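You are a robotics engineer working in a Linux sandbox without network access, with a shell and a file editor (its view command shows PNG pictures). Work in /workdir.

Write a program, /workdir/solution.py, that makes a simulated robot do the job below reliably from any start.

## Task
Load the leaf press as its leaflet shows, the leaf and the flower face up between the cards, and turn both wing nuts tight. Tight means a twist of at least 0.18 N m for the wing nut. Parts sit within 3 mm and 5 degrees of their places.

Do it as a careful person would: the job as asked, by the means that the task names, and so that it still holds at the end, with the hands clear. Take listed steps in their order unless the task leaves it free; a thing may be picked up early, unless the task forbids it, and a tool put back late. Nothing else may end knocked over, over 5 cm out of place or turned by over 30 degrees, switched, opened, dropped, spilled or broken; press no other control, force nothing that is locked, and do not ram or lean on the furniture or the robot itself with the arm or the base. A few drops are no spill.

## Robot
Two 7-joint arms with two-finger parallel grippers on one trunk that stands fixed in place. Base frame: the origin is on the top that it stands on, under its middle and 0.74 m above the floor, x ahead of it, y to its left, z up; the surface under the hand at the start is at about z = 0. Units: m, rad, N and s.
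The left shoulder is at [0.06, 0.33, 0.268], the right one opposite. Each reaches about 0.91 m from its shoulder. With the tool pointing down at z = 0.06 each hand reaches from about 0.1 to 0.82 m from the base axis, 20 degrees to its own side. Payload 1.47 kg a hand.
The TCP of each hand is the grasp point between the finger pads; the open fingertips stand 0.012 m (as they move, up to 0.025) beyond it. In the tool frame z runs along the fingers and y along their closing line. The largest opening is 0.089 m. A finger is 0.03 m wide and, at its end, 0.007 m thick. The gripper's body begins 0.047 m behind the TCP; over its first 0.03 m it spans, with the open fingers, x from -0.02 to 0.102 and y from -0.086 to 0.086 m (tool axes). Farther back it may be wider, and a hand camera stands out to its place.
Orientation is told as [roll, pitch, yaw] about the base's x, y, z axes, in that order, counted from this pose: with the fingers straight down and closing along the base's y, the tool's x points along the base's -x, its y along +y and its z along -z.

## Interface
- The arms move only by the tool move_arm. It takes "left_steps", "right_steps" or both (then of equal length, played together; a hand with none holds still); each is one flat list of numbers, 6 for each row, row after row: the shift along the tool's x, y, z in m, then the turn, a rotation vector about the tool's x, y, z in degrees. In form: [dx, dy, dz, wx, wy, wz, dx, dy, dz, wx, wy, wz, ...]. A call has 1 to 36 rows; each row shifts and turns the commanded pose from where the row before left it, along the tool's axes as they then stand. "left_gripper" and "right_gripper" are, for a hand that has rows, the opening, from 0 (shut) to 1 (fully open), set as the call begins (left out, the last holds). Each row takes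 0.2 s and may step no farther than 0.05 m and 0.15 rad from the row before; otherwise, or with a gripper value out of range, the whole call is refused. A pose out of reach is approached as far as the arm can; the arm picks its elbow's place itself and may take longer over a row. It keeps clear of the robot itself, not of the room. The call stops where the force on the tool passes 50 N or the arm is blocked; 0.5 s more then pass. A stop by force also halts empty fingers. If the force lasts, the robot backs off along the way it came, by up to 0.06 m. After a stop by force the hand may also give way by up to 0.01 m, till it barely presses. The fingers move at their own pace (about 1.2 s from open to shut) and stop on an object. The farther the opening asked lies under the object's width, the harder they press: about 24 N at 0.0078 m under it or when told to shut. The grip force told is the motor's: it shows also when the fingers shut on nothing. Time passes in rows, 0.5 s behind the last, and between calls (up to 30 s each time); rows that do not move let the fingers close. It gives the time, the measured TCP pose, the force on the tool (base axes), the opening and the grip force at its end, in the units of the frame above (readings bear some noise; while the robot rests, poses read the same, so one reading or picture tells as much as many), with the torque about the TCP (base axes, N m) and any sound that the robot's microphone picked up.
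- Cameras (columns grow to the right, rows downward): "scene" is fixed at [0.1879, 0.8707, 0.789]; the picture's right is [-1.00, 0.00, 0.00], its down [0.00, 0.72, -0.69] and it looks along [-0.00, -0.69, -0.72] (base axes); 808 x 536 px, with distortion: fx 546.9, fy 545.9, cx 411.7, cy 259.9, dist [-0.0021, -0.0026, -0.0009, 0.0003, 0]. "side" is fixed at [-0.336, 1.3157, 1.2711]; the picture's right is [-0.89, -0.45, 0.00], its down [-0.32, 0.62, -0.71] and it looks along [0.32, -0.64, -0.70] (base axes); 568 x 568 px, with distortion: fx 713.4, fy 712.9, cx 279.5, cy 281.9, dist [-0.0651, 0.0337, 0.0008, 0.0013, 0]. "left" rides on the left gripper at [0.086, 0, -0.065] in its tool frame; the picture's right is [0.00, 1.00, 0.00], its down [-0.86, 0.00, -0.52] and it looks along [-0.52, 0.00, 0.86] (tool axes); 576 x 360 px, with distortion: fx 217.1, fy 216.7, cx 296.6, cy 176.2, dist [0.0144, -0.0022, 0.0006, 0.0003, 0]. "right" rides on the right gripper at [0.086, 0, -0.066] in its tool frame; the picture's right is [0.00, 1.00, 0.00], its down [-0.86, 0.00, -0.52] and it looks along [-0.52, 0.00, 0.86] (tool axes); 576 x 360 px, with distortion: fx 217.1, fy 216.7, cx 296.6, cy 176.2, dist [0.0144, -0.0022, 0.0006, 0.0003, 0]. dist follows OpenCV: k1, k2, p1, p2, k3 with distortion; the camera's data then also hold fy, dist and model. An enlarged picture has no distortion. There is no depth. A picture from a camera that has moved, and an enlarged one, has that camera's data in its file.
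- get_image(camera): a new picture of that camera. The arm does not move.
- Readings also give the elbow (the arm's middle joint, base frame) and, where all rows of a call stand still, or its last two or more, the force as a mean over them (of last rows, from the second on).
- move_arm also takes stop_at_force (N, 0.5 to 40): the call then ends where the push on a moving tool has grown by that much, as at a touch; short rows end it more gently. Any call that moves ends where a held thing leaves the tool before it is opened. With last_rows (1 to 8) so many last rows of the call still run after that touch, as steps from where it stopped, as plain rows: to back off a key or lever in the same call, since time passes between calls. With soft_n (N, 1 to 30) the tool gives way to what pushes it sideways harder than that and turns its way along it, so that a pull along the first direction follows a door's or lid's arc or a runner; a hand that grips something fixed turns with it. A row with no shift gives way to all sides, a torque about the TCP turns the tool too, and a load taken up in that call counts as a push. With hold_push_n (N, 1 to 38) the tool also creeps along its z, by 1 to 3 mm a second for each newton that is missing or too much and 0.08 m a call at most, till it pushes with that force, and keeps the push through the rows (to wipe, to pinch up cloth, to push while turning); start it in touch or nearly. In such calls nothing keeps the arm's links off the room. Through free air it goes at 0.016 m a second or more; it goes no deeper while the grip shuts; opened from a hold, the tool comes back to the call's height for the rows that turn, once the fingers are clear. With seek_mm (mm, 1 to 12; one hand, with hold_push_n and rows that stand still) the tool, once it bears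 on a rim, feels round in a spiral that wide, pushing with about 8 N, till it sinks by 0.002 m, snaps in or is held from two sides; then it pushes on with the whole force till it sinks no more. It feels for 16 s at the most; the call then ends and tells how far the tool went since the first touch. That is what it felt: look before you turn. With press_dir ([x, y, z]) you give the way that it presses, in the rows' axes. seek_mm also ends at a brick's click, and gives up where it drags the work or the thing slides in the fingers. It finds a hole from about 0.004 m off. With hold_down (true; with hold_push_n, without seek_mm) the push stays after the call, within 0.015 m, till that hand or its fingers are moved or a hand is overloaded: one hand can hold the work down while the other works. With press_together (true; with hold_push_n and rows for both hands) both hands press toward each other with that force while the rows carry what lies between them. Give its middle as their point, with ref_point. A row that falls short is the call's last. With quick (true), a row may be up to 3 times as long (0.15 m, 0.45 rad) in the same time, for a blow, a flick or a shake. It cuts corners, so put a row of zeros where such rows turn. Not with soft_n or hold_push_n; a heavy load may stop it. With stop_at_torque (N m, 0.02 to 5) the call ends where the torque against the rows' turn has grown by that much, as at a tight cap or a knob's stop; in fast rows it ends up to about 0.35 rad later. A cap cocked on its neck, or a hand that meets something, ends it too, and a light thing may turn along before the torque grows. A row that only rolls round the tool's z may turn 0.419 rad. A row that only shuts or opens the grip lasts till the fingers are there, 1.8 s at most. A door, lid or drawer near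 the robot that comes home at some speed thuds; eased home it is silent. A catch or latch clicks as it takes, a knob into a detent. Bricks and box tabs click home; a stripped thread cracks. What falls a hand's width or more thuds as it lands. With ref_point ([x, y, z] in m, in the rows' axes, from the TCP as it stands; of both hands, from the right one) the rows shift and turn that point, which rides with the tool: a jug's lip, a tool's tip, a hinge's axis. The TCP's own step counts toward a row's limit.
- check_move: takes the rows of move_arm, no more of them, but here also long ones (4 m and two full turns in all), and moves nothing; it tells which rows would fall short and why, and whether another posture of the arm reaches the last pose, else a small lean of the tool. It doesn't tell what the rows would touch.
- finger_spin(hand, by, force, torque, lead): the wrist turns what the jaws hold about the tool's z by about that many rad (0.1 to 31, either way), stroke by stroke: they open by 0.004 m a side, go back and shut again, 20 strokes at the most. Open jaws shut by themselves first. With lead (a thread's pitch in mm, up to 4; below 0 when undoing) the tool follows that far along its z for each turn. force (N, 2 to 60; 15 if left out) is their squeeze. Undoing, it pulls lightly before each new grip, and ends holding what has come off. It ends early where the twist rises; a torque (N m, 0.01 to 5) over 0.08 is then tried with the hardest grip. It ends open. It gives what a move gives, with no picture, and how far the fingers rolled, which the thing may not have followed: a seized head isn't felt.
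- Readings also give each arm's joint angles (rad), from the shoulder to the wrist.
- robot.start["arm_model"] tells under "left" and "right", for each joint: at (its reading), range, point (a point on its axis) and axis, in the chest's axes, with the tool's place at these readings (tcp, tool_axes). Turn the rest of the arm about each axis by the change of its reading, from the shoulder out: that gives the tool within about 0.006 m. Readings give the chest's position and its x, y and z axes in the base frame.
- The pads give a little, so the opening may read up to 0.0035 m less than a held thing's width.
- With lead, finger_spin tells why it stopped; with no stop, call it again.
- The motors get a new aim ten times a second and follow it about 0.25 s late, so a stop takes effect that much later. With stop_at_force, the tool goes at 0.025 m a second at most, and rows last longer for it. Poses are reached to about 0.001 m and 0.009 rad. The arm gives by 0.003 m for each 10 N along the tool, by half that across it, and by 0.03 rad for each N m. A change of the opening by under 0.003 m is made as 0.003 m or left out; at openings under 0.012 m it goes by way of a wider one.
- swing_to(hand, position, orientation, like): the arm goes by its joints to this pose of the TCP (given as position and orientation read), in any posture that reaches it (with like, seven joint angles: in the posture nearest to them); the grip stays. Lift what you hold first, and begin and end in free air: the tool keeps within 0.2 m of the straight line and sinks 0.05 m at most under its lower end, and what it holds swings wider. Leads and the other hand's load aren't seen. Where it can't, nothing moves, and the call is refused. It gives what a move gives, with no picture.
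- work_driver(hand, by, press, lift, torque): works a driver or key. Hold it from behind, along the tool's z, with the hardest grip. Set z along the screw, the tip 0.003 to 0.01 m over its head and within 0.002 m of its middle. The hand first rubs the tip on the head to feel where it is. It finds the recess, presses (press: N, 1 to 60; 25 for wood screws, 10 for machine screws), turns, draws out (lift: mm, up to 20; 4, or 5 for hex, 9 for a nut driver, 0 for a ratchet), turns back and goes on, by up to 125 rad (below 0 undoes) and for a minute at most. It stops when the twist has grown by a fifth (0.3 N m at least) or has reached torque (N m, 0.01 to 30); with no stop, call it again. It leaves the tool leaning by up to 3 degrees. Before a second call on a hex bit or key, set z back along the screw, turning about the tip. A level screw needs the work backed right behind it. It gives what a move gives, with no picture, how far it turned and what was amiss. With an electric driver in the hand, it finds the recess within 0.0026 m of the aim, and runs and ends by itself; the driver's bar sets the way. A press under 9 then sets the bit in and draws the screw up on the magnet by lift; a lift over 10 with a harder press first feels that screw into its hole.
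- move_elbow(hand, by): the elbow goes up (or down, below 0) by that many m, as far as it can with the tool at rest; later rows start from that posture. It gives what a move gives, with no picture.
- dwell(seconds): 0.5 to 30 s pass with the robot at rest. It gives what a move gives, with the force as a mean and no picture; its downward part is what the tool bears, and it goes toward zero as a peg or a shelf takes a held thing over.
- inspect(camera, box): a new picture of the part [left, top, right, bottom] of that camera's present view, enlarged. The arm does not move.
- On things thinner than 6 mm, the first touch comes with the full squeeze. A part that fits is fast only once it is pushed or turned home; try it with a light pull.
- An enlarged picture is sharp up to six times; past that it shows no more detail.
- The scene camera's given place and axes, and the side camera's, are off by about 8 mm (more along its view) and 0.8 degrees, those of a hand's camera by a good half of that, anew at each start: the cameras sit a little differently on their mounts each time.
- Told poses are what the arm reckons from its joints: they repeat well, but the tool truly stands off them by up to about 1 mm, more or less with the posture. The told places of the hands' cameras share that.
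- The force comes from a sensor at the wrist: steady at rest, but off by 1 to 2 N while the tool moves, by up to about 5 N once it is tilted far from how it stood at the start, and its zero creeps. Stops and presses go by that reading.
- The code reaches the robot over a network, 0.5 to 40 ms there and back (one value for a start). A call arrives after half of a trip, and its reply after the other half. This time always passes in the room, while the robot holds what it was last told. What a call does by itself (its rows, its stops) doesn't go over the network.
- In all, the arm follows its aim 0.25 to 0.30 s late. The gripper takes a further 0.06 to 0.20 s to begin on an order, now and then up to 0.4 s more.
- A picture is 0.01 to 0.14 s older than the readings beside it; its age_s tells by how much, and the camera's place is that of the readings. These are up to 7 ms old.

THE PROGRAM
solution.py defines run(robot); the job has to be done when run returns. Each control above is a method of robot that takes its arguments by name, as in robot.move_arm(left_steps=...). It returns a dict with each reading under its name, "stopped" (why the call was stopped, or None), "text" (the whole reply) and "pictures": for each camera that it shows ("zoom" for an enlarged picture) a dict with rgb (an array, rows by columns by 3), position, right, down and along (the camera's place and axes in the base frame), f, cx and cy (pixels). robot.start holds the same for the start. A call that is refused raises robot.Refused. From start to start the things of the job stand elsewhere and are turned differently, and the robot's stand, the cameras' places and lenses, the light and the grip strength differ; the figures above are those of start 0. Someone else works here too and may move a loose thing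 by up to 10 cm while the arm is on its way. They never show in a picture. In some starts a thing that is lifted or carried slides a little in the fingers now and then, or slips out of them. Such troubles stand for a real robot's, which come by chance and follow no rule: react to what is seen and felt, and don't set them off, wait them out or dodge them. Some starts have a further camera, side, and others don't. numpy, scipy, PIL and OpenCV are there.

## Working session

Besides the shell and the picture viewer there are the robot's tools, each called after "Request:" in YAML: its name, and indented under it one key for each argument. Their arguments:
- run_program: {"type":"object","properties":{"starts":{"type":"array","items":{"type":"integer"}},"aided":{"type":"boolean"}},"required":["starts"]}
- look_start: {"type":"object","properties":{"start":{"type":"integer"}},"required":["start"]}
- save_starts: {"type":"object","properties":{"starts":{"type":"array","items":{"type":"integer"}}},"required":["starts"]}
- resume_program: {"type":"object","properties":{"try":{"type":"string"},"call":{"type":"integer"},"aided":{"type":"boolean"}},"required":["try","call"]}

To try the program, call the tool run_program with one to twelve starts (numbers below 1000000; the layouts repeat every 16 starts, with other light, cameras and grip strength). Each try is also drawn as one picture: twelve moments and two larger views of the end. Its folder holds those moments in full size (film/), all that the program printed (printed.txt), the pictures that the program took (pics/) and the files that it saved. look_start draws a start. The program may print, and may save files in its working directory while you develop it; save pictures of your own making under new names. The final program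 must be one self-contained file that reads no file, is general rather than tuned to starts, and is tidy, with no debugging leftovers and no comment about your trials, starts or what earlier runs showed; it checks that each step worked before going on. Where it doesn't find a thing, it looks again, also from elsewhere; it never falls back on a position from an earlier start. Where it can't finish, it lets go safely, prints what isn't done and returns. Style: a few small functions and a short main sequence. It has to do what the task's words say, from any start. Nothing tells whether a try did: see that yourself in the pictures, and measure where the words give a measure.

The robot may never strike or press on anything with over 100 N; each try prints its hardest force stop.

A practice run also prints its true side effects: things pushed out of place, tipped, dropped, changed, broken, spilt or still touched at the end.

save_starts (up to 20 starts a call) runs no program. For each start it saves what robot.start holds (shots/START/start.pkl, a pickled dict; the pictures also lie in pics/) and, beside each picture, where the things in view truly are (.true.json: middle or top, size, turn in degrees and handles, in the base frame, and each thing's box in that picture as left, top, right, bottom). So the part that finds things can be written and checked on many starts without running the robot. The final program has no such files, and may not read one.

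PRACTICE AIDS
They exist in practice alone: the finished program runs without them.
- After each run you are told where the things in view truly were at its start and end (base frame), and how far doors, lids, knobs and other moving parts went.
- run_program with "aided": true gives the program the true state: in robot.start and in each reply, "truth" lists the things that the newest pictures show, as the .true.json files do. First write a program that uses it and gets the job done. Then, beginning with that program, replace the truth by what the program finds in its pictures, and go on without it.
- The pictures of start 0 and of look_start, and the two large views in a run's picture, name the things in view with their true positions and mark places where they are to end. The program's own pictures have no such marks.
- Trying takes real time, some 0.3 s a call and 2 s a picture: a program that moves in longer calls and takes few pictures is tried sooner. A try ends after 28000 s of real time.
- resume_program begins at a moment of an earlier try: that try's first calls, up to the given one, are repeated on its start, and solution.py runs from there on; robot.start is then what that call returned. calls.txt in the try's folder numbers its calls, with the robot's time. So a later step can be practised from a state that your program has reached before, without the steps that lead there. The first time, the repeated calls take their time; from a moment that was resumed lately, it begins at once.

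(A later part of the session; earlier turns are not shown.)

Request:
run_program:
  starts: [120,121,122,123,124,125,126,127]

```text
start 120: the program ran to its end; ended at 1392 s after 928 calls; force stops 0; side effects: none; picture: runs/056_start120/film.png
truly, at the start (base frame, m): press base middle [0.202, -0.046, 0.027], turned 47.0 degrees; corrugated card middle [0.294, 0.209, 0.016], turned 1.0 degrees; leaf blotter middle [0.296, -0.36, 0.016], turned -2.0 degrees; corrugated card middle [0.292, 0.295, 0.016], turned 1.0 degrees; flower blotter middle [0.295, 0.123, 0.016], turned 1.0 degrees; corrugated card middle [0.299, -0.274, 0.016], turned -2.0 degrees; top board middle [0.448, 0.473, 0.006], turned -179.0 degrees; wing nut middle [0.337, -0.096, 0.007], turned -25.0 degrees; wing nut middle [0.423, -0.118, 0.007], turned 31.0 degrees; leaf press leaflet middle [0.567, 0.026, 0.133], turned -93.0 degrees; short slatted rest middle [0.297, -0.317, 0.007], turned -92.0 degrees; long slatted rest middle [0.293, 0.252, 0.007], turned -89.0 degrees; root brew flagon middle [0.377, -0.475, 0.068], turned -90.0 degrees; airlock bell middle [0.252, -0.425, 0.016], turned -90.0 degrees
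truly, at the end (base frame, m): press base middle [0.201, -0.047, 0.027], turned 41.0 degrees; corrugated card middle [0.2, -0.047, 0.032], turned -138.0 degrees; leaf blotter middle [0.2, -0.047, 0.021], turned 42.0 degrees; corrugated card middle [0.201, -0.047, 0.025], turned -138.0 degrees; flower blotter middle [0.2, -0.047, 0.028], turned 42.0 degrees; corrugated card middle [0.2, -0.047, 0.018], turned 41.0 degrees; top board middle [0.2, -0.047, 0.04], turned 42.0 degrees; wing nut middle [0.265, 0.01, 0.055], turned 87.0 degrees; wing nut middle [0.136, -0.104, 0.055], turned 148.0 degrees; mesh screen middle [0.357, 0.733, 0.06], turned 0.0 degrees; mesh screen middle [0.357, 0.697, 0.06], turned 0.0 degrees; mesh screen middle [0.357, 0.769, 0.06], turned 0.0 degrees; mesh screen middle [0.357, 0.661, 0.06], turned 0.0 degrees; red airlock middle [0.417, -0.652, 0.051], turned -90.0 degrees; screen stand middle [0.357, 0.715, 0.018], turned -90.0 degrees; airlock block middle [0.417, -0.69, 0.017], turned -90.0 degrees

start 121: the program ran to its end; ended at 1500 s after 1013 calls; force stops 0; side effects: none; picture: runs/056_start121/film.png
truly, at the start (base frame, m): press base middle [0.226, 0.147, 0.027], turned -13.0 degrees; corrugated card middle [0.252, 0.381, 0.016], turned 8.0 degrees; leaf blotter middle [0.222, -0.082, 0.016], turned 30.0 degrees; corrugated card middle [0.241, 0.466, 0.016], turned 8.0 degrees; flower blotter middle [0.263, 0.295, 0.016], turned 8.0 degrees; corrugated card middle [0.18, -0.007, 0.016], turned 30.0 degrees; top board middle [0.181, 0.546, 0.02], turned -150.0 degrees; wing nut middle [0.428, 0.167, 0.007], turned -141.0 degrees; wing nut middle [0.405, 0.07, 0.009], turned -81.0 degrees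; leaf press leaflet middle [0.602, 0.13, 0.133], turned -81.0 degrees; short slatted rest middle [0.201, -0.044, 0.007], turned -60.0 degrees; safe roof middle [0.172, 0.945, 0.017], turned -90.0 degrees; root brew flagon middle [0.377, -0.275, 0.068], turned -90.0 degrees; airlock bell middle [0.252, -0.225, 0.016], turned -90.0 degrees; mesh screen middle [0.357, 0.861, 0.06], turned 0.0 degrees; mesh screen middle [0.357, 0.897, 0.06], turned 0.0 degrees
truly, at the end (base frame, m): press base middle [0.228, 0.146, 0.027], turned -18.0 degrees; corrugated card middle [0.228, 0.145, 0.032], turned -18.0 degrees; leaf blotter middle [0.228, 0.146, 0.021], turned -18.0 degrees; corrugated card middle [0.228, 0.146, 0.025], turned -18.0 degrees; flower blotter middle [0.228, 0.146, 0.028], turned -18.0 degrees; corrugated card middle [0.227, 0.146, 0.018], turned -18.0 degrees; top board middle [0.228, 0.146, 0.04], turned 162.0 degrees; wing nut middle [0.146, 0.172, 0.055], turned 121.0 degrees; wing nut middle [0.31, 0.12, 0.055], turned -75.0 degrees; flower brew flagon middle [0.377, -0.705, 0.068], turned -90.0 degrees; mesh screen middle [0.357, 0.861, 0.06], turned 0.0 degrees; mesh screen middle [0.357, 0.897, 0.06], turned 0.0 degrees; mesh screen middle [0.357, 0.933, 0.06], turned 0.0 degrees; mesh screen middle [0.357, 0.969, 0.06], turned 0.0 degrees; screen stand middle [0.357, 0.915, 0.018], turned -90.0 degrees; red airlock middle [0.417, -0.452, 0.051], turned -90.0 degrees
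wing nut 1: the right arm stopped short: stopped in row 7 (right hand): the held thing left the tool;

start 122: the program ran to its end; ended at 2007 s after 1272 calls; force stops 0; side effects: none; picture: runs/056_start122/film.png
truly, at the start (base frame, m): press base middle [0.166, -0.183, 0.027], turned 11.0 degrees; corrugated card middle [0.218, 0.062, 0.016], turned 6.0 degrees; leaf blotter middle [0.276, -0.481, 0.016], turned -11.0 degrees; corrugated card middle [0.209, 0.147, 0.016], turned 6.0 degrees; flower blotter middle [0.227, -0.024, 0.016], turned 6.0 degrees; corrugated card middle [0.292, -0.397, 0.016], turned -11.0 degrees; top board middle [0.364, 0.31, 0.006], turned -77.0 degrees; wing nut middle [0.318, -0.158, 0.007], turned -178.0 degrees; wing nut middle [0.315, -0.243, 0.007], turned -150.0 degrees; leaf press leaflet middle [0.531, -0.091, 0.133], turned -87.0 degrees; root brew flagon middle [0.327, -0.625, 0.068], turned -90.0 degrees; long slatted rest middle [0.213, 0.105, 0.007], turned -84.0 degrees; short slatted rest middle [0.284, -0.439, 0.007], turned -101.0 degrees; airlock bell middle [0.202, -0.575, 0.016], turned -90.0 degrees; yellow airlock cap middle [0.367, -0.71, 0.006], turned -90.0 degrees; yellow bung middle [0.212, -0.645, 0.014], turned -90.0 degrees
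truly, at the end (base frame, m): press base middle [0.156, -0.127, 0.027], turned -6.0 degrees; corrugated card middle [0.156, -0.127, 0.032], turned -6.0 degrees; leaf blotter middle [0.156, -0.127, 0.021], turned -6.0 degrees; corrugated card middle [0.157, -0.127, 0.018], turned -6.0 degrees; flower blotter middle [0.157, -0.127, 0.028], turned -6.0 degrees; corrugated card middle [0.156, -0.127, 0.025], turned -6.0 degrees; top board middle [0.156, -0.127, 0.04], turned 174.0 degrees; wing nut middle [0.242, -0.137, 0.055], turned -31.0 degrees; wing nut middle [0.071, -0.118, 0.055], turned 125.0 degrees; mesh screen middle [0.307, 0.619, 0.06], turned 0.0 degrees; red airlock middle [0.367, -0.802, 0.051], turned -90.0 degrees; root brew flagon middle [0.327, -0.625, 0.068], turned -90.0 degrees; mesh screen middle [0.307, 0.583, 0.06], turned 0.0 degrees; mesh screen middle [0.307, 0.547, 0.06], turned 0.0 degrees; yellow bung middle [0.212, -0.645, 0.014], turned -90.0 degrees; yellow airlock cap middle [0.367, -0.71, 0.006], turned -90.0 degrees
layer 6 (board): the left arm stopped short: stopped in row 3 (left hand): the held thing left the tool; th
layer 6 (board): the right arm stopped short: stopped in row 7 (right hand): the held thing left the tool; 
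layer 6 (board): the right arm stopped short: stopped in row 18 (right hand): the held thing left the tool;
wing nut 1: the left arm stopped short: stopped in row 18 (left hand): the held thing left the tool; t

start 123: the program ran to its end; ended at 1553 s after 1022 calls; force stops 0; side effects: none; picture: runs/056_start123/film.png
truly, at the start (base frame, m): press base middle [0.196, -0.077, 0.027], turned 111.0 degrees; corrugated card middle [0.224, 0.185, 0.016], turned -9.0 degrees; leaf blotter middle [0.25, -0.355, 0.016], turned 6.0 degrees; corrugated card middle [0.238, 0.27, 0.016], turned -9.0 degrees; flower blotter middle [0.21, 0.1, 0.016], turned -9.0 degrees; corrugated card middle [0.241, -0.27, 0.016], turned 6.0 degrees; top board middle [0.234, 0.372, 0.02], turned 175.0 degrees; wing nut middle [0.334, -0.087, 0.007], turned -50.0 degrees; wing nut middle [0.319, -0.144, 0.007], turned 7.0 degrees; leaf press leaflet middle [0.556, -0.135, 0.133], turned -85.0 degrees; long slatted rest middle [0.231, 0.227, 0.007], turned -99.0 degrees; short slatted rest middle [0.245, -0.312, 0.007], turned -84.0 degrees; root brew flagon middle [0.327, -0.525, 0.068], turned -90.0 degrees; airlock bell middle [0.202, -0.475, 0.016], turned -90.0 degrees
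truly, at the end (base frame, m): press base middle [0.2, -0.072, 0.027], turned 101.0 degrees; corrugated card middle [0.201, -0.071, 0.018], turned -79.0 degrees; leaf blotter middle [0.201, -0.072, 0.021], turned -79.0 degrees; corrugated card middle [0.201, -0.072, 0.025], turned -79.0 degrees; flower blotter middle [0.201, -0.072, 0.028], turned -79.0 degrees; corrugated card middle [0.201, -0.071, 0.032], turned -79.0 degrees; top board middle [0.201, -0.072, 0.04], turned 101.0 degrees; wing nut middle [0.217, -0.157, 0.055], turned -98.0 degrees; wing nut middle [0.184, 0.012, 0.055], turned -19.0 degrees; mesh screen middle [0.307, 0.719, 0.06], turned 0.0 degrees; mesh screen middle [0.307, 0.683, 0.06], turned 0.0 degrees; mesh screen middle [0.307, 0.647, 0.06], turned 0.0 degrees; red airlock middle [0.367, -0.702, 0.051], turned -90.0 degrees; mesh screen middle [0.307, 0.611, 0.06], turned 0.0 degrees; screen stand middle [0.307, 0.665, 0.018], turned -90.0 degrees; airlock block middle [0.367, -0.74, 0.017], turned -90.0 degrees
wing nut 1: the left arm stopped short: stopped in row 20 (left hand): the held thing left the tool; t

start 124: the program ran to its end; ended at 2665 s after 1679 calls; force stops 0; side effects: none; picture: runs/056_start124/film.png
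truly, at the start (base frame, m): press base middle [0.095, -0.178, 0.027], turned 148.0 degrees; corrugated card middle [0.3, 0.05, 0.016], turned -2.0 degrees; leaf blotter middle [0.229, -0.472, 0.016], turned -14.0 degrees; corrugated card middle [0.303, 0.136, 0.016], turned -2.0 degrees; flower blotter middle [0.296, -0.036, 0.016], turned -2.0 degrees; corrugated card middle [0.251, -0.388, 0.016], turned -14.0 degrees; top board middle [0.197, 0.27, 0.006], turned 60.0 degrees; wing nut middle [0.374, -0.173, 0.007], turned 145.0 degrees; wing nut middle [0.354, -0.297, 0.007], turned -96.0 degrees; leaf press leaflet middle [0.546, -0.193, 0.133], turned -85.0 degrees; root brew flagon middle [0.327, -0.625, 0.068], turned -90.0 degrees; long slatted rest middle [0.302, 0.093, 0.007], turned -92.0 degrees; short slatted rest middle [0.24, -0.43, 0.007], turned -104.0 degrees; airlock bell middle [0.202, -0.575, 0.016], turned -90.0 degrees; yellow airlock cap middle [0.367, -0.71, 0.006], turned -90.0 degrees; yellow bung middle [0.212, -0.645, 0.014], turned -90.0 degrees
truly, at the end (base frame, m): press base middle [0.2, -0.138, 0.027], turned 152.0 degrees; corrugated card middle [0.199, -0.138, 0.032], turned -28.0 degrees; leaf blotter middle [0.199, -0.138, 0.021], turned -28.0 degrees; corrugated card middle [0.201, -0.138, 0.018], turned -28.0 degrees; flower blotter middle [0.2, -0.138, 0.028], turned -29.0 degrees; corrugated card middle [0.2, -0.139, 0.025], turned -28.0 degrees; top board middle [0.2, -0.139, 0.04], turned -28.0 degrees; wing nut middle [0.275, -0.179, 0.055], turned -26.0 degrees; wing nut middle [0.535, 0.037, 0.009], turned 124.0 degrees; red airlock middle [0.367, -0.802, 0.051], turned -90.0 degrees; root brew flagon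 middle [0.327, -0.625, 0.068], turned -90.0 degrees; mesh screen middle [0.307, 0.583, 0.06], turned 0.0 degrees; mesh screen middle [0.307, 0.547, 0.06], turned 0.0 degrees; yellow bung middle [0.212, -0.645, 0.014], turned -90.0 degrees; yellow airlock cap middle [0.367, -0.71, 0.006], turned -90.0 degrees; mesh screen middle [0.307, 0.511, 0.06], turned 0.0 degrees
wing nut 2: the left arm stopped short: stopped in row 20 (left hand): the held thing left the tool; t
wing nut 2: the fingers did not close on the part
wing nut 2: no hand reaches to take nut 2
wing nut 2: no hand reaches to take nut 2
wing nut 2: no hand reaches to take nut 2
wing nut 2: the fingers did not close on the part
wing nut 2: the fingers did not close on the part
wing nut 2: no wing nut was seen
wing nut 2: no wing nut was seen
wing nut 2: no wing nut was seen
Not done: wing nut 2 and all after it.

start 125: the program ran to its end; ended at 1579 s after 1048 calls; force stops 0; side effects: none; picture: runs/056_start125/film.png
truly, at the start (base frame, m): press base middle [0.191, -0.161, 0.027], turned -179.0 degrees; corrugated card middle [0.207, 0.047, 0.016], turned -18.0 degrees; leaf blotter middle [0.275, -0.369, 0.016], turned -2.0 degrees; corrugated card middle [0.234, 0.128, 0.016], turned -18.0 degrees; flower blotter middle [0.179, -0.035, 0.016], turned -18.0 degrees; corrugated card middle [0.279, -0.283, 0.016], turned -2.0 degrees; top board middle [0.335, 0.348, 0.006], turned 169.0 degrees; wing nut middle [0.403, -0.029, 0.007], turned -169.0 degrees; wing nut middle [0.333, -0.17, 0.007], turned -40.0 degrees; leaf press leaflet middle [0.578, -0.136, 0.133], turned -85.0 degrees; short slatted rest middle [0.277, -0.326, 0.007], turned -92.0 degrees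; long slatted rest middle [0.22, 0.088, 0.007], turned -108.0 degrees; root brew flagon middle [0.377, -0.575, 0.068], turned -90.0 degrees; airlock bell middle [0.252, -0.525, 0.016], turned -90.0 degrees; yellow bung middle [0.262, -0.595, 0.014], turned -90.0 degrees
truly, at the end (base frame, m): press base middle [0.169, -0.153, 0.027], turned 163.0 degrees; corrugated card middle [0.17, -0.153, 0.032], turned -17.0 degrees; leaf blotter middle [0.17, -0.154, 0.021], turned -18.0 degrees; corrugated card middle [0.17, -0.154, 0.025], turned -18.0 degrees; flower blotter middle [0.169, -0.153, 0.028], turned -18.0 degrees; corrugated card middle [0.17, -0.153, 0.018], turned -18.0 degrees; top board middle [0.17, -0.153, 0.04], turned 162.0 degrees; wing nut middle [0.087, -0.127, 0.055], turned -77.0 degrees; wing nut middle [0.251, -0.179, 0.055], turned -33.0 degrees; red airlock middle [0.417, -0.752, 0.051], turned -90.0 degrees; mesh screen middle [0.357, 0.561, 0.06], turned 0.0 degrees; root brew flagon middle [0.377, -0.575, 0.068], turned -90.0 degrees; yellow bung middle [0.262, -0.595, 0.014], turned -90.0 degrees; screen stand middle [0.357, 0.615, 0.018], turned -90.0 degrees; airlock block middle [0.417, -0.79, 0.017], turned -90.0 degrees; yellow airlock cap middle [0.417, -0.66, 0.006], turned -90.0 degrees
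wing nut 1: the left arm stopped short: out of reach
wing nut 2: the left arm stopped short: out of reach

start 126: the program ran to its end; ended at 3184 s after 1945 calls; force stops 0; side effects: none; picture: runs/056_start126/film.png
truly, at the start (base frame, m): press base middle [0.272, 0.047, 0.027], turned -92.0 degrees; corrugated card middle [0.339, 0.314, 0.016], turned 0.0 degrees; leaf blotter middle [0.221, -0.212, 0.016], turned -11.0 degrees; corrugated card middle [0.34, 0.4, 0.016], turned 0.0 degrees; flower blotter middle [0.339, 0.228, 0.016], turned 0.0 degrees; corrugated card middle [0.237, -0.127, 0.016], turned -11.0 degrees; top board middle [0.403, 0.533, 0.019], turned -125.0 degrees; wing nut middle [0.355, 0.117, 0.007], turned -133.0 degrees; wing nut middle [0.383, 0.0, 0.007], turned 137.0 degrees; leaf press leaflet middle [0.587, 0.146, 0.133], turned -80.0 degrees; long slatted rest middle [0.339, 0.357, 0.007], turned -90.0 degrees; short slatted rest middle [0.229, -0.17, 0.007], turned -101.0 degrees; mesh screen middle [0.357, 0.761, 0.06], turned 0.0 degrees; root brew flagon middle [0.377, -0.375, 0.068], turned -90.0 degrees; mesh screen middle [0.357, 0.797, 0.06], turned 0.0 degrees; airlock bell middle [0.252, -0.325, 0.016], turned -90.0 degrees
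truly, at the end (base frame, m): press base middle [0.257, 0.036, 0.027], turned -100.0 degrees; corrugated card middle [0.257, 0.036, 0.025], turned -100.0 degrees; leaf blotter middle [0.256, 0.036, 0.021], turned 80.0 degrees; corrugated card middle [0.257, 0.036, 0.032], turned -100.0 degrees; flower blotter middle [0.256, 0.035, 0.028], turned 80.0 degrees; corrugated card middle [0.256, 0.036, 0.018], turned 80.0 degrees; top board middle [0.258, 0.036, 0.04], turned 80.0 degrees; wing nut middle [0.242, -0.049, 0.055], turned -37.0 degrees; wing nut middle [0.272, 0.12, 0.055], turned -80.0 degrees; mesh screen middle [0.357, 0.761, 0.06], turned 0.0 degrees; mesh screen middle [0.357, 0.797, 0.06], turned 0.0 degrees; mesh screen middle [0.357, 0.833, 0.06], turned 0.0 degrees; flower brew flagon middle [0.377, -0.805, 0.068], turned -90.0 degrees; mesh screen middle [0.357, 0.869, 0.06], turned 0.0 degrees; screen stand middle [0.357, 0.815, 0.018], turned -90.0 degrees; red airlock middle [0.417, -0.552, 0.051], turned -90.0 degrees
layer 3 (card): the left arm stopped short: stopped in row 14 (left hand): the held thing left the tool; t
layer 4 (flower): the left arm stopped short: stopped in row 7 (left hand): the held thing left the tool; th
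layer 5 (card): the left arm stopped short: stopped in row 16 (left hand): the held thing left the tool; t
layer 5 (card): the right arm stopped short: stopped in row 1 (right hand): the held thing left the tool; 
layer 5 (card): the left arm stopped short: stopped in row 19 (left hand): the held thing left the tool; t
wing nut 1: the right arm stopped short: stopped in row 3 (right hand): the held thing left the tool; 
wing nut 1: no hand reaches to take nut 1
wing nut 1: the right arm stopped short: stopped in row 20 (right hand): the held thing left the tool;
wing nut 1: the fingers did not close on the part
wing nut 1: the left arm stopped short: stopped in row 7 (left hand): the held thing left the tool; th
wing nut 1: the right arm stopped short: stopped in row 20 (right hand): the held thing left the tool;

start 127: the program ran to its end; ended at 1398 s after 941 calls; force stops 0; side effects: none; picture: runs/056_start127/film.png
truly, at the start (base frame, m): press base middle [0.182, 0.016, 0.027], turned -173.0 degrees; corrugated card middle [0.336, 0.304, 0.016], turned -3.0 degrees; leaf blotter middle [0.233, -0.215, 0.016], turned -6.0 degrees; corrugated card middle [0.34, 0.39, 0.016], turned -3.0 degrees; flower blotter middle [0.333, 0.218, 0.016], turned -3.0 degrees; corrugated card middle [0.241, -0.13, 0.016], turned -6.0 degrees; top board middle [0.319, 0.539, 0.014], turned 144.0 degrees; wing nut middle [0.409, 0.12, 0.009], turned -129.0 degrees; wing nut middle [0.276, 0.13, 0.007], turned -77.0 degrees; leaf press leaflet middle [0.612, 0.117, 0.133], turned -93.0 degrees; long slatted rest middle [0.338, 0.347, 0.007], turned -93.0 degrees; mesh screen middle [0.357, 0.761, 0.06], turned 0.0 degrees; short slatted rest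 middle [0.237, -0.172, 0.007], turned -96.0 degrees; mesh screen middle [0.357, 0.797, 0.06], turned 0.0 degrees; mesh screen middle [0.357, 0.833, 0.06], turned 0.0 degrees
truly, at the end (base frame, m): press base middle [0.221, 0.029, 0.027], turned 158.0 degrees; corrugated card middle [0.22, 0.028, 0.032], turned -22.0 degrees; leaf blotter middle [0.22, 0.029, 0.021], turned -23.0 degrees; corrugated card middle [0.22, 0.028, 0.025], turned -22.0 degrees; flower blotter middle [0.22, 0.028, 0.028], turned -22.0 degrees; corrugated card middle [0.22, 0.028, 0.018], turned -22.0 degrees; top board middle [0.22, 0.028, 0.04], turned 158.0 degrees; wing nut middle [0.141, 0.061, 0.055], turned -72.0 degrees; wing nut middle [0.3, -0.004, 0.055], turned 83.0 degrees; mesh screen middle [0.357, 0.761, 0.06], turned 0.0 degrees; mesh screen middle [0.357, 0.797, 0.06], turned 0.0 degrees; mesh screen middle [0.357, 0.833, 0.06], turned 0.0 degrees; flower brew flagon middle [0.377, -0.805, 0.068], turned -90.0 degrees; mesh screen middle [0.357, 0.869, 0.06], turned 0.0 degrees; screen stand middle [0.357, 0.815, 0.018], turned -90.0 degrees; red airlock middle [0.417, -0.552, 0.051], turned -90.0 degrees
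```

```bash
cd /workdir; cat dev/nl.sh; awk '/DONE wing nut 1/{f=1} f' runs/056_start124/log.txt | grep -v '^  step' | cut -c1-230 | head -150
```

```text
#!/bin/bash
d=$(ls -d /workdir/runs/*_start$1 | tail -1); awk '/^pic/{p=$2;next} /^DONE (L6|layer 6)/{on=1} !on{next} /^(lying|nut|survey)/{printf "p%s ",p} {print}' $d/log.txt | grep -vE '^(stud|hole|mount|press|choose (check|look)|stroke|  step|in hand|lowered|held| \*)' | sed -E 's/ +/ /g; s/stopped short: stopped in row [0-9]+ \([a-z]+ hand\)//; s/; the commanded pose.*//; s/([0-9]\.[0-9]{3})[0-9]+/\1/g; s/\[ /[/g; s/ \]/]/g' | cut -c1-${C:-130}
DONE wing nut 1 1083 509.6
choose look at a stud left 0.003255 [ 0.1189 -0.0384  0.114  -1.5708 -0.      0.    ] 1
pic 75
nut 0 [ 0.1189 -0.1064  0.045 ] 0 [0. 0. 1.]
pic 76
stud 0.9778 5 8.5
choose look at a nut right 0.006149 [ 0.2845 -0.2978  0.1     0.     -0.      0.    ] 1
pic 77
nut 0.8799 [ 0.3621 -0.2981  0.007 ] -95.33 [-0.9957  0.0928  0.    ]
choose take nut 2 right 0.04766 [ 0.3532 -0.2973  0.0266 -1.6638 -0.      0.    ] 4
action move_nut 0.0178 0.012
pic 78
nut 0.8744 [ 0.3624 -0.2983  0.007 ] -95.81 [-0.9949  0.1011  0.    ]
 * 1135 right [ 0.3539 -0.2981  0.0249 -1.6756 -0.002  -0.002 ] [-0.1 1.3 0.3] elb 0.5649 stopped in row 26 (right hand): the force on the tool changed by as much as was asked; the commanded pose now lies on the row's li []
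took 0.0176 0.0178 27.8 0.001723 0.003463 [0.2 1.4 1.2]
choose look at a stud right 0.005621 [ 0.1239 -0.1659  0.114   1.5708 -0.      0.    ] 1
pic 79
nut 0 [ 0.1239 -0.0979  0.045 ] 0 [0. 0. 1.]
pic 80
stud 0.9763 0.2 0.6
choose look at a nut left 0.004757 [ 0.1996 -0.0707  0.111  -1.5708 -0.      0.    ] 1
pic 81
nut 0.7805 [ 0.1933 -0.1361  0.052 ] 83.49 [ 0.9936 -0.1133  0.    ]
choose take nut 2 left 0.02115 [ 0.2157 -0.1387  0.071  -0.1135 -0.     -0.    ] 4
action move_nut 0.033 0.004
pic 82
nut 0.8684 [ 0.1932 -0.1368  0.052 ] 82.29 [ 0.9909 -0.1342  0.    ]
 * 1204 left [ 0.2153 -0.1404  0.0691 -0.1346 -0.002   0.    ] [0.5 0.5 2.1] elb 0.53 stopped in row 27 (left hand): the force on the tool changed by as much as was asked; the commanded pose now lies on the row's lin []
took 0.032 0.033 17.9 0.002391 0.004291 [0.3 1 4.1]
 * 1220 left [ 0.2044 -0.1309  0.0755 -2.092  -0.0022 -1.1   ] [0.9 0.2 1.8] elb 0.5271 stopped in row 20 (left hand): the held thing left the tool; the commanded pose is now the measured one []
MISHAP wing nut 2 the left arm stopped short: stopped in row 20 (left hand): the held thing left the tool; the commanded pose is now the measured one
pic 83
pic 84
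pic 85
pic 86
pic 87
pic 88
survey nut 0.00(211,-112,0) nut 0.00(193,-136,82) base 0.00(200,-135,-27)
choose look at a stud right 0.006591 [ 0.1234 -0.1647  0.114   1.5708 -0.      0.    ] 1
pic 89
nut 0 [ 0.1234 -0.0967  0.045 ] 0 [0. 0. 1.]
pic 90
stud 0.9683 0.7 -1
choose look at a nut left 0.006332 [ 0.1521 -0.0897  0.112  -0.7854 -0.      0.    ] 1
pic 91
nut 0.7809 [ 0.2127 -0.1151  0.045 ] 26.22 [0. 0. 1.]
choose take nut 2 left 0.08346 [ 0.2176 -0.1249  0.071  -1.1132 -0.     -0.    ] 5
action move_nut 0.033 0.012
pic 92
nut 0.8723 [ 0.2125 -0.115   0.045 ] 26.51 [0. 0. 1.]
 * 1336 left [ 0.2174 -0.1249  0.0693 -1.1066 -0.001   0.002 ] [0.6 0.2 2.3] elb 0.535 stopped in row 27 (left hand): the force on the tool changed by as much as was asked; the commanded pose now lies on the row's lin []
took 0.0328 0.033 28.4 0.002591 0.004291 [0.2 0.4 4]
choose look at a stud left 0.005288 [ 0.076  -0.0496  0.114  -0.7854 -0.      0.    ] 1
pic 93
nut 0 [ 0.1241 -0.0977  0.045 ] 0 [0. 0. 1.]
pic 94
stud 0.9829 -0.3 -0.3
choose look at a nut left 0.0072 [ 0.2489 -0.0884  0.111  -2.3562 -0.      0.    ] 1
pic 95
nut 0.8581 [ 0.2012 -0.136   0.045 ] 115.8 [0. 0. 1.]
choose take nut 2 left 0.08719 [ 0.1985 -0.1413  0.0712 -2.0363 -0.      0.    ] 4
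action move_nut 0.02801 0.012
pic 96
nut 0.842 [ 0.2009 -0.1359  0.045 ] 115.8 [0. 0. 1.]
 * 1386 left [ 0.1984 -0.1416  0.0697 -2.0366  0.     -0.002 ] [0.5 0.7 2.5] elb 0.5311 stopped in row 26 (left hand): the force on the tool changed by as much as was asked; the commanded pose now lies on the row's lin []
took 0.0137 0.02801 9.7 0.002405 0.003915 [0.1 0.8 4.3]
MISHAP wing nut 2 the fingers did not close on the part
pic 97
pic 98
pic 99
pic 100
pic 101
pic 102
survey nut 0.00(199,-134,0) nut 0.00(211,-112,0) base 0.00(200,-137,-27)
choose look at a stud right 0.008115 [ 0.0753 -0.1461  0.114   0.7854 -0.     -0.    ] 1
 * 1452 right [ 0.0756 -0.1463  0.1501  0.7856 -0.002  -0.009 ] [0.2 1.2 0.1] elb 0.297  []
pic 103
nut 0 [ 0.1234 -0.0981  0.045 ] 0 [0. 0. 1.]
pic 104
stud 0.881 0.8 0.2
choose look at a nut right 0.006379 [ 0.1518 -0.1823  0.112   0.7854 -0.     -0.    ] 1
pic 105
nut 0.8069 [ 0.2012 -0.1341  0.045 ] 82.29 [0. 0. 1.]
MISHAP wing nut 2 no hand reaches to take nut 2
pic 106
pic 107
pic 108
pic 109
pic 110
pic 111
survey nut 0.00(200,-132,0) nut 0.00(211,-112,0) base 0.00(197,-137,-27)
choose look at a stud left 0.008294 [ 0.0728 -0.0503  0.114  -0.7854 -0.      0.    ] 1
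pic 112
nut 0.01016 [ 0.122  -0.0986  0.045 ] 148.4 [0. 0. 1.]
pic 113
stud 0.9559 2.9 0.2
choose look at a nut left 0.009714 [ 0.2004 -0.0642  0.112  -1.5708 -0.      0.    ] 1
pic 114
nut 0.8503 [ 0.2012 -0.134   0.045 ] 82.16 [0. 0. 1.]
MISHAP wing nut 2 no hand reaches to take nut 2
pic 115
pic 116
pic 117
pic 118
pic 119
pic 120
survey nut 0.00(199,-132,0) nut 0.00(211,-112,0) base 0.00(200,-137,-27)
choose look at a stud left 0.009622 [ 0.1715 -0.05    0.114  -2.3562 -0.      0.    ] 1
pic 121
nut 0 [ 0.1234 -0.0981  0.045 ] 0 [0. 0. 1.]
pic 122
stud 0.9481 0.4 0.4
choose look at a nut right 0.01025 [ 0.1992 -0.2009  0.112   1.5708 -0.      0.    ] 1
pic 123
nut 0.8344 [ 0.2015 -0.1345  0.045 ] 82.41 [0. 0. 1.]
MISHAP wing nut 2 no hand reaches to take nut 2
pic 124
pic 125
pic 126
pic 127
pic 128
pic 129
survey nut 0.00(198,-133,0) nut 0.00(211,-112,0) base 0.00(200,-137,-27)
choose look at a stud right 0.009765 [ 0.1715 -0.1463  0.114   2.3562 -0.      0.    ] 1
pic 130
nut 0 [ 0.1234 -0.0983  0.045 ] 0 [0. 0. 1.]
pic 131
stud 0.9544 0.5 0.7
choose look at a nut right 0.00967 [ 0.1305 -0.1331  0.112   0.     -0.      0.    ] 1
pic 132
nut 0.8378 [ 0.2011 -0.1348  0.045 ] 81.75 [0. 0. 1.]
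choose take nut 2 right 0.08367 [ 0.1995 -0.1457  0.0718  1.4269 -0.      0.    ] 4
action move_nut 0.014 0.012
pic 133
nut 0.8234 [ 0.2012 -0.1341  0.045 ] 82.48 [0. 0. 1.]
 * 1781 right [ 0.2001 -0.1444  0.0707  1.4416 -0.005  -0.002 ] [-0.2 1.2 1.3] elb 0.5369 stopped in row 26 (right hand): the force on the tool changed by as much as was asked; the commanded pose now lies on the row's li []
took 0.0144 0.014 27.8 0.002363 0.003463 [0 1.6 1.2]
choose look at a stud right 0.01093 [ 0.0559 -0.0976  0.114   0.     -0.      0.    ] 1
pic 134
nut 0 [ 0.1239 -0.0976  0.045 ] 0 [0. 0. 1.]
pic 135
stud 0.9727 0.1 -0.5
choose look at a nut right 0.0107 [ 0.1323 -0.137   0.111   0.     -0.      0.    ] 1
pic 136
nut 0.8496 [ 0.2001 -0.1378  0.045 ] 81.8 [0. 0. 1.]
choose take nut 2 right 0.0865 [ 0.1985 -0.1487  0.0718 -1.7139 -0.     -0.    ] 4
action move_nut 0.014 0.012
pic 137
nut 0.821 [ 0.2001 -0.1376  0.045 ] 82.07 [0. 0. 1.]
 * 1826 right [ 0.1994 -0.148   0.0706 -1.7106  0.      0.    ] [0 1.1 1.3] elb 0.5411 stopped in row 26 (right hand): the force on the tool changed by as much as was asked; the commanded pose now lies on the row's li []
```

```bash
cd /workdir && awk '/DONE wing nut 1/{f=1} f' runs/056_start124/log.txt | grep -v '^  step' | cut -c1-200 | sed -n '151,300p' | grep -vE '^(pic|stud|choose look at a stud)'
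```

```text
took 0.0144 0.014 27.7 0.002263 0.003463 [0.3 1.7 0.8]
nut 0 [ 0.124  -0.0981  0.045 ] 0 [0. 0. 1.]
choose look at a nut right 0.01205 [ 0.2486 -0.1854  0.111   2.3562 -0.      0.    ] 1
nut 0.8138 [ 0.2005 -0.1382  0.045 ] 81.09 [0. 0. 1.]
choose take nut 2 right 0.0885 [ 0.1988 -0.1491  0.0718  1.4153 -0.      0.    ] 4
action move_nut 0.014 0.012
nut 0.813 [ 0.2004 -0.1384  0.045 ] 81.75 [0. 0. 1.]
 * 1876 right [ 0.1992 -0.1495  0.0705  1.4256  0.      0.    ] [-0.1 1.6 1.4] elb 0.538 stopped in row 26 (right hand): the force on the tool changed by as much as was asked; the commanded pose now l
took 0.0144 0.014 27.8 0.002163 0.003463 [0.2 1.8 1.1]
nut 0 [ 0.1235 -0.0976  0.045 ] 0 [0. 0. 1.]
choose look at a nut left 0.01131 [ 0.1519 -0.0888  0.111  -0.7854 -0.      0.    ] 1
nut 0.856 [ 0.1996 -0.1368  0.045 ] 81.85 [0. 0. 1.]
choose take nut 2 left 0.09009 [ 0.1981 -0.1477  0.0718 -1.713  -0.     -0.    ] 4
action move_nut 0.014 0.012
nut 0.8431 [ 0.2001 -0.1361  0.045 ] 80.94 [0. 0. 1.]
 * 1941 left [ 0.1985 -0.1468  0.0708 -1.7246 -0.002   0.004 ] [0.6 1 2.5] elb 0.5302 stopped in row 26 (left hand): the force on the tool changed by as much as was asked; the commanded pose now lies 
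took 0.0144 0.014 28.1 0.002463 0.003463 [0.6 0.7 1.5]
nut 0.01644 [ 0.1239 -0.0978  0.045 ] 134.9 [0. 0. 1.]
choose look at a nut left 0.01281 [ 0.2684 -0.1373  0.111   3.1416 -0.     -0.    ] 1
nut 0.8498 [ 0.2019 -0.1362  0.045 ] 36.86 [0. 0. 1.]
choose take nut 2 right 0.112 [ 0.1969 -0.146   0.0717  1.099  -0.     -0.    ] 5
action move_nut 0.01721 0.012
nut 0.8064 [ 0.2006 -0.1369  0.045 ] 36.6 [0. 0. 1.]
 * 2014 right [ 0.1955 -0.1468  0.0709  1.0946  0.002   0.002 ] [0.5 1.1 1.7] elb 0.5411 stopped in row 26 (right hand): the force on the tool changed by as much as was asked; the commanded pose now l
took 0.0137 0.01721 27 0.002698 0.003463 [0.3 1.2 1.3]
nut 0 [ 0.124  -0.0985  0.045 ] 0 [0. 0. 1.]
choose look at a nut right 0.0154 [ 0.1525 -0.1856  0.111   0.7854 -0.     -0.    ] 1
nut 0.7825 [ 0.2002 -0.1379  0.045 ] 43.95 [0. 0. 1.]
choose take nut 2 left 0.09946 [ 0.1952 -0.1477  0.0718 -2.0475 -0.     -0.    ] 4
action move_nut 0.014 0.012
nut 0.8398 [ 0.2008 -0.137   0.045 ] 43.81 [0. 0. 1.]
 * 2076 left [ 0.1956 -0.1475  0.0711 -2.0526  0.003   0.    ] [0 1.2 2.7] elb 0.527 stopped in row 26 (left hand): the force on the tool changed by as much as was asked; the commanded pose now lies o
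took 0.0137 0.014 27.9 0.002763 0.003463 [0.8 1 1.6]
nut 0 [ 0.1241 -0.0976  0.045 ] 0 [0. 0. 1.]
choose look at a nut left 0.01521 [ 0.2486 -0.0889  0.111  -2.3562 -0.      0.    ] 1
nut 0.8496 [ 0.2006 -0.1365  0.045 ] -2.429 [0. 0. 1.]
choose take nut 2 left 0.09876 [ 0.2006 -0.1365  0.0711 -2.0465 -0.      0.    ] 4
action move_nut 0.03121 0.012
nut 0.8658 [ 0.2006 -0.137   0.045 ] -1.85 [0. 0. 1.]
 * 2119 left [ 0.2008 -0.1371  0.0695 -2.0366 -0.002  -0.    ] [0.4 1.4 2.9] elb 0.533 stopped in row 27 (left hand): the force on the tool changed by as much as was asked; the commanded pose now lies
took 0.0169 0.03121 0 0.002581 0.004157 [0.4 1.1 4.4]
MISHAP wing nut 2 the fingers did not close on the part
survey nut 0.00(199,-137,0) nut 0.00(211,-112,0) base 0.00(200,-137,-27)
 * 2189 right [ 0.0746 -0.1469  0.1491  0.7806 -0.004  -0.004 ] [0.2 1.9 1] elb 0.324  []
nut 0 [ 0.1234 -0.0985  0.045 ] 0 [0. 0. 1.]
choose look at a nut right 0.01734 [ 0.1992 -0.2054  0.112   1.5708 -0.      0.    ] 1
nut 0.8386 [ 0.1988 -0.1392  0.045 ] 42.67 [0. 0. 1.]
choose take nut 2 right 0.09263 [ 0.1938 -0.149   0.0718  1.0951 -0.     -0.    ] 4
action move_nut 0.01414 0.012
nut 0.8 [ 0.1988 -0.139   0.045 ] 42.87 [0. 0. 1.]
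 * 2220 right [ 0.1935 -0.1485  0.0706  1.0976  0.002   0.    ] [-0.2 1.3 1.6] elb 0.5281 stopped in row 26 (right hand): the force on the tool changed by as much as was asked; the commanded pose now 
took 0.0137 0.01414 27.8 0.002269 0.003463 [0 1.9 1.2]
nut 0 [ 0.1243 -0.0981  0.045 ] 0 [0. 0. 1.]
choose look at a nut right 0.0187 [ 0.1327 -0.1374  0.111   0.     -0.      0.    ] 1
nut 0.852 [ 0.2008 -0.1376  0.045 ] 43.75 [0. 0. 1.]
choose take nut 2 right 0.1303 [ 0.1958 -0.1474  0.0718  1.0949 -0.      0.    ] 4
action move_nut 0.014 0.012
nut 0.797 [ 0.2011 -0.1373  0.045 ] 43.31 [0. 0. 1.]
 * 2271 right [ 0.1967 -0.1465  0.0708  1.0906  0.      0.002 ] [0.3 1.3 1.6] elb 0.5381 stopped in row 26 (right hand): the force on the tool changed by as much as was asked; the commanded pose now l
took 0.0137 0.014 27.7 0.002463 0.003463 [0 1.5 1.3]
nut 0 [ 0.1238 -0.0978  0.045 ] 0 [0. 0. 1.]
choose look at a nut left 0.01881 [ 0.2682 -0.1372  0.111   3.1416 -0.     -0.    ] 1
nut 0.8482 [ 0.2015 -0.138   0.045 ] 43.54 [0. 0. 1.]
choose take nut 2 left 0.1146 [ 0.2019 -0.149   0.0713 -1.5257 -0.      0.    ] 4
action move_nut 0.02689 0.012
nut 0.8523 [ 0.2008 -0.1372  0.045 ] 43.69 [0. 0. 1.]
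 * 2336 left [ 0.2017 -0.1476  0.07   -1.5236  0.     -0.002 ] [0.9 1.5 2.8] elb 0.5287 stopped in row 26 (left hand): the force on the tool changed by as much as was asked; the commanded pose now lie
took 0.0137 0.02689 2.8 0.002574 0.003831 [0.6 0.6 4.7]
MISHAP wing nut 2 the fingers did not close on the part
 * 2349 left [ 0.3995  0.1397  0.3108  0.0006  0.002  -0.224 ] [1.4 0.5 1.9] elb 0.5528  [heard: thud]
survey nut 0.00(200,-137,43) nut 0.00(211,-112,0) base 0.00(200,-137,-27)
nut 0 [ 0.1234 -0.0981  0.045 ] 0 [0. 0. 1.]
choose look at a nut right 0.02005 [ 0.2489 -0.1853  0.112   2.3562 -0.      0.    ] 1
nut 0 [ 0.2008 -0.1372  0.045 ] 0 [0. 0. 1.]
choose look at a nut left 0.01308 [ 0.211  -0.0448  0.112  -1.5708 -0.      0.    ] 1
nut 0 [ 0.211  -0.1128  0.045 ] 0 [0. 0. 1.]
choose look beside the press left 0.001611 [ 0.2644 -0.0902  0.155  -0.7854 -0.      0.    ] 1
choose look beside the press left 0.001558 [ 0.0888 -0.0683  0.155  -1.5708 -0.      0.    ] 1
MISHAP wing nut 2 no wing nut was seen
```

```bash
cd /workdir && C=170 dev/nl.sh 126; echo ------; grep -E 'MISHAP|\* ' runs/056_start125/log.txt | grep -v 'as much as was asked' | cut -c1-250
```

```text
DONE layer 6 (board) 1278 1138
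p130 nut 0 [0.274 0.133 0.045] 0 [0. 0. 1.]
p132 nut 0.792 [0.360 0.109 0.007] -133.7 [-0.723 0.690 0.]
choose take nut 1 right 0.050 [0.355 0.114 0.026 2.379 -0. 0.] 4
action move_nut 0.033 0.012
p133 nut 0.856 [0.360 0.109 0.007] -134.3 [-0.716 0.698 0.]
took 0.032 0.033 20.9 0.002 0.004 [-1 -1.1 4.7]
p134 nut 0 [0.275 0.132 0.045] 0 [0. 0. 1.]
p136 nut 0.853 [0.265 0.045 0.052] 92.11 [0.999 0.036 0.]
choose take nut 1 right 0.017 [0.287 0.046 0.071 0.036 -0. -0.] 4
action move_nut 0.033 0.004
p137 nut 0.846 [0.265 0.045 0.052] 92.2 [0.999 0.038 0.]
took 0.032 0.033 19.9 0.002 0.004 [-0.5 -0.6 5.3]
MISHAP wing nut 1 the right arm : the held thing left the tool
p143 survey nut 0.00(289,43,0) nut 0.00(384,0,0) nut 0.00(265,45,92) base 0.00(272,47,86)
p144 nut 0 [0.277 0.133 0.045] 0 [0. 0. 1.]
p146 nut 0.758 [0.284 0.039 0.052] 115.2 [0.905 0.425 0.]
MISHAP wing nut 1 no hand reaches to take nut 1
p152 survey nut 0.00(288,39,0) nut 0.00(382,-2,0) base 0.00(272,44,86)
p153 nut 0 [0.277 0.130 0.045] 0 [0. 0. 1.]
p155 nut 0.845 [0.283 0.038 0.052] 113.2 [0.919 0.393 0.]
choose take nut 1 right 0.017 [0.303 0.047 0.071 0.404 -0. -0.] 4
action move_nut 0.033 0.004
p156 nut 0.842 [0.283 0.039 0.052] 112.6 [0.923 0.384 0.]
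took 0.032 0.033 19.6 0.002 0.004 [-0.9 -1.9 4.5]
MISHAP wing nut 1 the right arm : the held thing left the tool
p162 survey nut 0.00(382,0,0) nut 0.00(258,46,0) nut 0.00(283,38,112) base 0.00(272,48,86)
p163 nut 0 [0.277 0.133 0.045] 0 [0. 0. 1.]
p165 nut 0.849 [0.260 0.046 0.045] 38.81 [0. 0. 1.]
choose take nut 1 right 0.086 [0.254 0.046 0.071 -0.052 -0. 0.] 4
action move_nut 0.024 0.012
p166 nut 0.848 [0.26 0.047 0.045] 39.28 [0. 0. 1.]
took 0.013 0.024 6.2 0.002 0.003 [-0.8 -1.3 3.9]
p167 nut 0 [0.275 0.132 0.045] 0 [0. 0. 1.]
p169 nut 0.860 [0.272 0.047 0.045] 16.85 [0. 0. 1.]
choose take nut 1 left 0.089 [0.262 0.053 0.071 -0.576 -0. -0.] 4
action move_nut 0.027 0.012
p170 nut 0.835 [0.271 0.047 0.045] 16.87 [0. 0. 1.]
took 0.013 0.027 0.6 0.002 0.003 [-1 -0.8 3]
MISHAP wing nut 1 the fingers did not close on the part
p176 survey nut 0.00(321,-12,0) nut 0.00(381,0,0) nut 0.00(271,47,16) nut 0.00(283,38,112) base 0.00(275,49,86)
p177 nut 0 [0.279 0.135 0.045] 0 [0. 0. 1.]
p179 nut 0 [0.271 0.047 0.045] 0 [0. 0. 1.]
p180 nut 0 [0.289 0.041 0.045] 0 [0. 0. 1.]
p181 nut 0.866 [0.323 -0.000 0.010] 29.07 [0.411 -0.740 -0.531]
choose take nut 1 left 0.063 [0.326 -0.008 0.026 -0.052 -0. 0.] 4
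action move_nut 0.025 0.012
p182 nut 0.906 [0.323 -0.000 0.010] 28.61 [0.405 -0.743 -0.531]
took 0.019 0.025 21.2 0.002 0.003 [-1 -1.9 3.1]
p183 nut 0 [0.275 0.133 0.045] 0 [0. 0. 1.]
p185 nut 0.862 [0.274 0.051 0.055] 56.39 [0.705 -0.468 -0.531]
choose take nut 1 left 0.021 [0.292 0.039 0.071 -0.586 -0. 0.] 4
action move_nut 0.033 0.004
p186 nut 0.894 [0.273 0.051 0.055] 56.5 [0.706 -0.467 -0.531]
took 0.032 0.033 20.1 0.003 0.004 [-0.6 0.4 3.1]
p187 nut 0 [0.275 0.133 0.045] 0 [0. 0. 1.]
p189 nut 0.824 [0.268 0.054 0.052] 32.64 [0.539 -0.842 0.]
choose take nut 1 left 0.021 [0.280 0.035 0.071 -1.001 -0. -0.] 4
action move_nut 0.033 0.004
p190 nut 0.849 [0.269 0.055 0.052] 29.4 [0.490 -0.871 0.]
took 0.032 0.033 19.8 0.002 0.004 [-0.1 -0.4 3.2]
MISHAP wing nut 1 the left arm : the held thing left the tool
p196 survey nut 0.00(330,31,0) nut 0.00(382,-1,0) nut 0.00(269,55,29) base 0.00(272,45,87)
p197 nut 0 [0.277 0.131 0.045] 0 [0. 0. 1.]
p199 nut 0.603 [0.314 0.047 0.052] 28.58 [0.478 -0.878 0.]
p200 nut 0.830 [0.324 0.037 0.007] 51.53 [0.782 -0.622 0.]
choose take nut 1 right 0.027 [0.341 0.023 0.026 -0.671 -0. -0.] 4
action move_nut 0.033 0.004
p201 nut 0.839 [0.324 0.038 0.007] 50.25 [0.768 -0.639 0.]
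took 0.032 0.033 20.2 0.001 0.004 [-1.1 -2.7 4.5]
MISHAP wing nut 1 the right arm : the held thing left the tool
p207 survey nut 0.00(382,0,0) nut 0.00(241,15,0) nut 0.00(241,45,0) base 0.00(275,47,86)
p208 nut 0 [0.279 0.133 0.045] 0 [0. 0. 1.]
p210 nut 0.565 [0.235 0.031 0.055] -76.79 [-0.824 -0.193 -0.531]
p211 nut 0.505 [0.236 0.015 0.055] -85.65 [-0.844 -0.064 -0.531]
p212 nut 0.861 [0.377 -0.005 0.007] 136.4 [0.69 0.723 0.]
choose take nut 1 left 0.014 [0.393 0.010 0.026 0.809 -0. -0.] 4
action move_nut 0.033 0.004
p213 nut 0.879 [0.377 -0.006 0.007] 137.2 [0.679 0.733 0.]
took 0.032 0.033 20.3 0.002 0.004 [0 -1 3.1]
p214 nut 0.004 [0.275 0.130 0.045] 95.97 [0. 0. 1.]
p216 nut 0.79 [0.275 0.049 0.045] 120.5 [0. 0. 1.]
choose take nut 1 right 0.015 [0.275 0.049 0.080 2.102 -0. 0.] 10
action fit_on 1
p217 nut 0.795 [0.275 0.048 0.045] 120.5 [0. 0. 1.]
took 0.003 0.003 18.1 0 0 [-0.4 -1.9 1.9]
sunk 0.000 [-0.4 -3 8.4] []
catch 1.9 [-0.2 -2.1 -1.1]
DONE wing nut 1 2318 2688
p219 nut 0 [0.261 -0.055 0.045] 60 [0. 0. 1.]
p223 nut 0.823 [0.222 0.021 0.007] -98.04 [-0.990 0.139 0.]
choose take nut 2 left 0.019 [0.2 0.025 0.026 3.001 -0. 0.] 5
action move_nut 0.033 0.004
p224 nut 0.869 [0.223 0.022 0.007] -94.2 [-0.997 0.073 0.]
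took 0.032 0.033 20.1 0.002 0.004 [0.1 -0.5 2.9]
p225 nut 0 [0.25 -0.054 0.045] 0 [0. 0. 1.]
p227 nut 0.834 [0.256 0.031 0.045] 139.5 [0. 0. 1.]
choose take nut 2 left 0.010 [0.256 0.031 0.080 -0.707 -0. 0.] 10
action fit_on -1
p228 nut 0.818 [0.256 0.030 0.045] 139.4 [0. 0. 1.]
took 0.003 0.003 18.2 0 0 [-0.2 0.2 0.6]
sunk 0.001 [-2.9 3.9 9.5] []
catch 0.2 [-0.4 0.4 -2.4]
DONE wing nut 2 3173 2749
------
 * 596.8 left [ 0.1741 -0.144   0.1511 -2.0921  0.007  -0.133 ] [0 -0.1 -0.3] elb 0.5549  [left hand out of reach, approached as far as the arm can: row 10 (row 10: the arm would meet the other arm; short by 0.0 m and 0.122 rad)]
MISHAP wing nut 1 the left arm stopped short: out of reach
 * 1131 left [ 0.1758 -0.1385  0.1504 -2.0974  0.002  -0.213 ] [0.1 0.8 -1] elb 0.558  [left hand out of reach, approached as far as the arm can: row 9 (row 9: the arm would meet the other arm; short by 0.0 m and 0.087 rad)]
MISHAP wing nut 2 the left arm stopped short: out of reach
 * 1196 right [ 0.0869 -0.1943  0.1515  1.5726 -0.002  -0.004 ] [1.1 0.4 0] elb 0.304  []
 * 1199 right [ 0.0871 -0.1928  0.1139  1.5776 -0.007   0.    ] [0.8 0.1 -0.4] elb 0.2371  []
 * 1204 right [ 0.1235 -0.1972  0.1495  0.7866 -0.005  -0.006 ] [0.5 0.4 0.1] elb 0.2789  []
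 * 1208 right [ 0.1236 -0.1967  0.1117  0.7816  0.     -0.003 ] [0.6 0.2 -0.1] elb 0.2781  []
 * 1215 right [ 0.2277 -0.181   0.1499  2.5796 -0.002   0.002 ] [1.1 0.2 0.1] elb 0.2529  []
 * 1242 right [ 0.0615 -0.1868  0.1129  1.1836 -0.003  -0.003 ] [0.6 0.1 -0.3] elb 0.2518  []
 * 1243 right [ 0.0606 -0.1866  0.1138  1.1836 -0.003  -0.001 ] [0.8 -0.1 -0.5] elb 0.2551  []
 * 1247 right [ 0.0875 -0.1237  0.1034  2.7506 -0.002  -0.    ] [0.6 0.1 -0.4] elb 0.2609  []
 * 1248 right [ 0.0873 -0.1236  0.0936  2.7506 -0.002  -0.    ] [0.4 0.3 -0.1] elb 0.2602  []
 * 1252 right [ 0.0872 -0.1235  0.0866  2.7506 -0.002  -0.    ] [-0.1 -2.1 9.5] elb 0.261  []
 * 1253 right [ 0.0872 -0.1234  0.0866  2.7506 -0.002  -0.    ] [0 -2.1 9.6] elb 0.261  []
 * 1255 right [ 0.0872 -0.1234  0.0865  2.3516  0.002  -0.002 ] [-2.2 -3 12.7] elb 0.2862  []
 * 1256 right [ 0.0869 -0.1236  0.0864  1.9526 -0.002  -0.002 ] [-2.1 -1.3 14.8] elb 0.311  []
 * 1273 right [ 0.0869 -0.1241  0.0849  2.7576  0.     -0.002 ] [0.7 0 -0.2] elb 0.3149  []
 * 1274 right [ 0.0872 -0.1242  0.0861  2.7506  0.     -0.002 ] [0.6 0 -0.3] elb 0.3159  []
 * 1275 right [ 0.0872 -0.1242  0.0861  2.7506  0.     -0.002 ] [0.7 0.2 0] elb 0.3159  []
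 * 1276 right [ 0.0872 -0.1242  0.0861  2.7506  0.     -0.002 ] [0.3 0.2 -0.1] elb 0.3159  []
 * 1277 right [ 0.0872 -0.1242  0.0861  2.7506  0.     -0.002 ] [0.6 0.4 -0.3] elb 0.3159  []
 * 1279 right [ 0.0869 -0.1232  0.0857  2.7526 -0.002  -0.002 ] [0.3 1 -0.1] elb 0.3172  []
```

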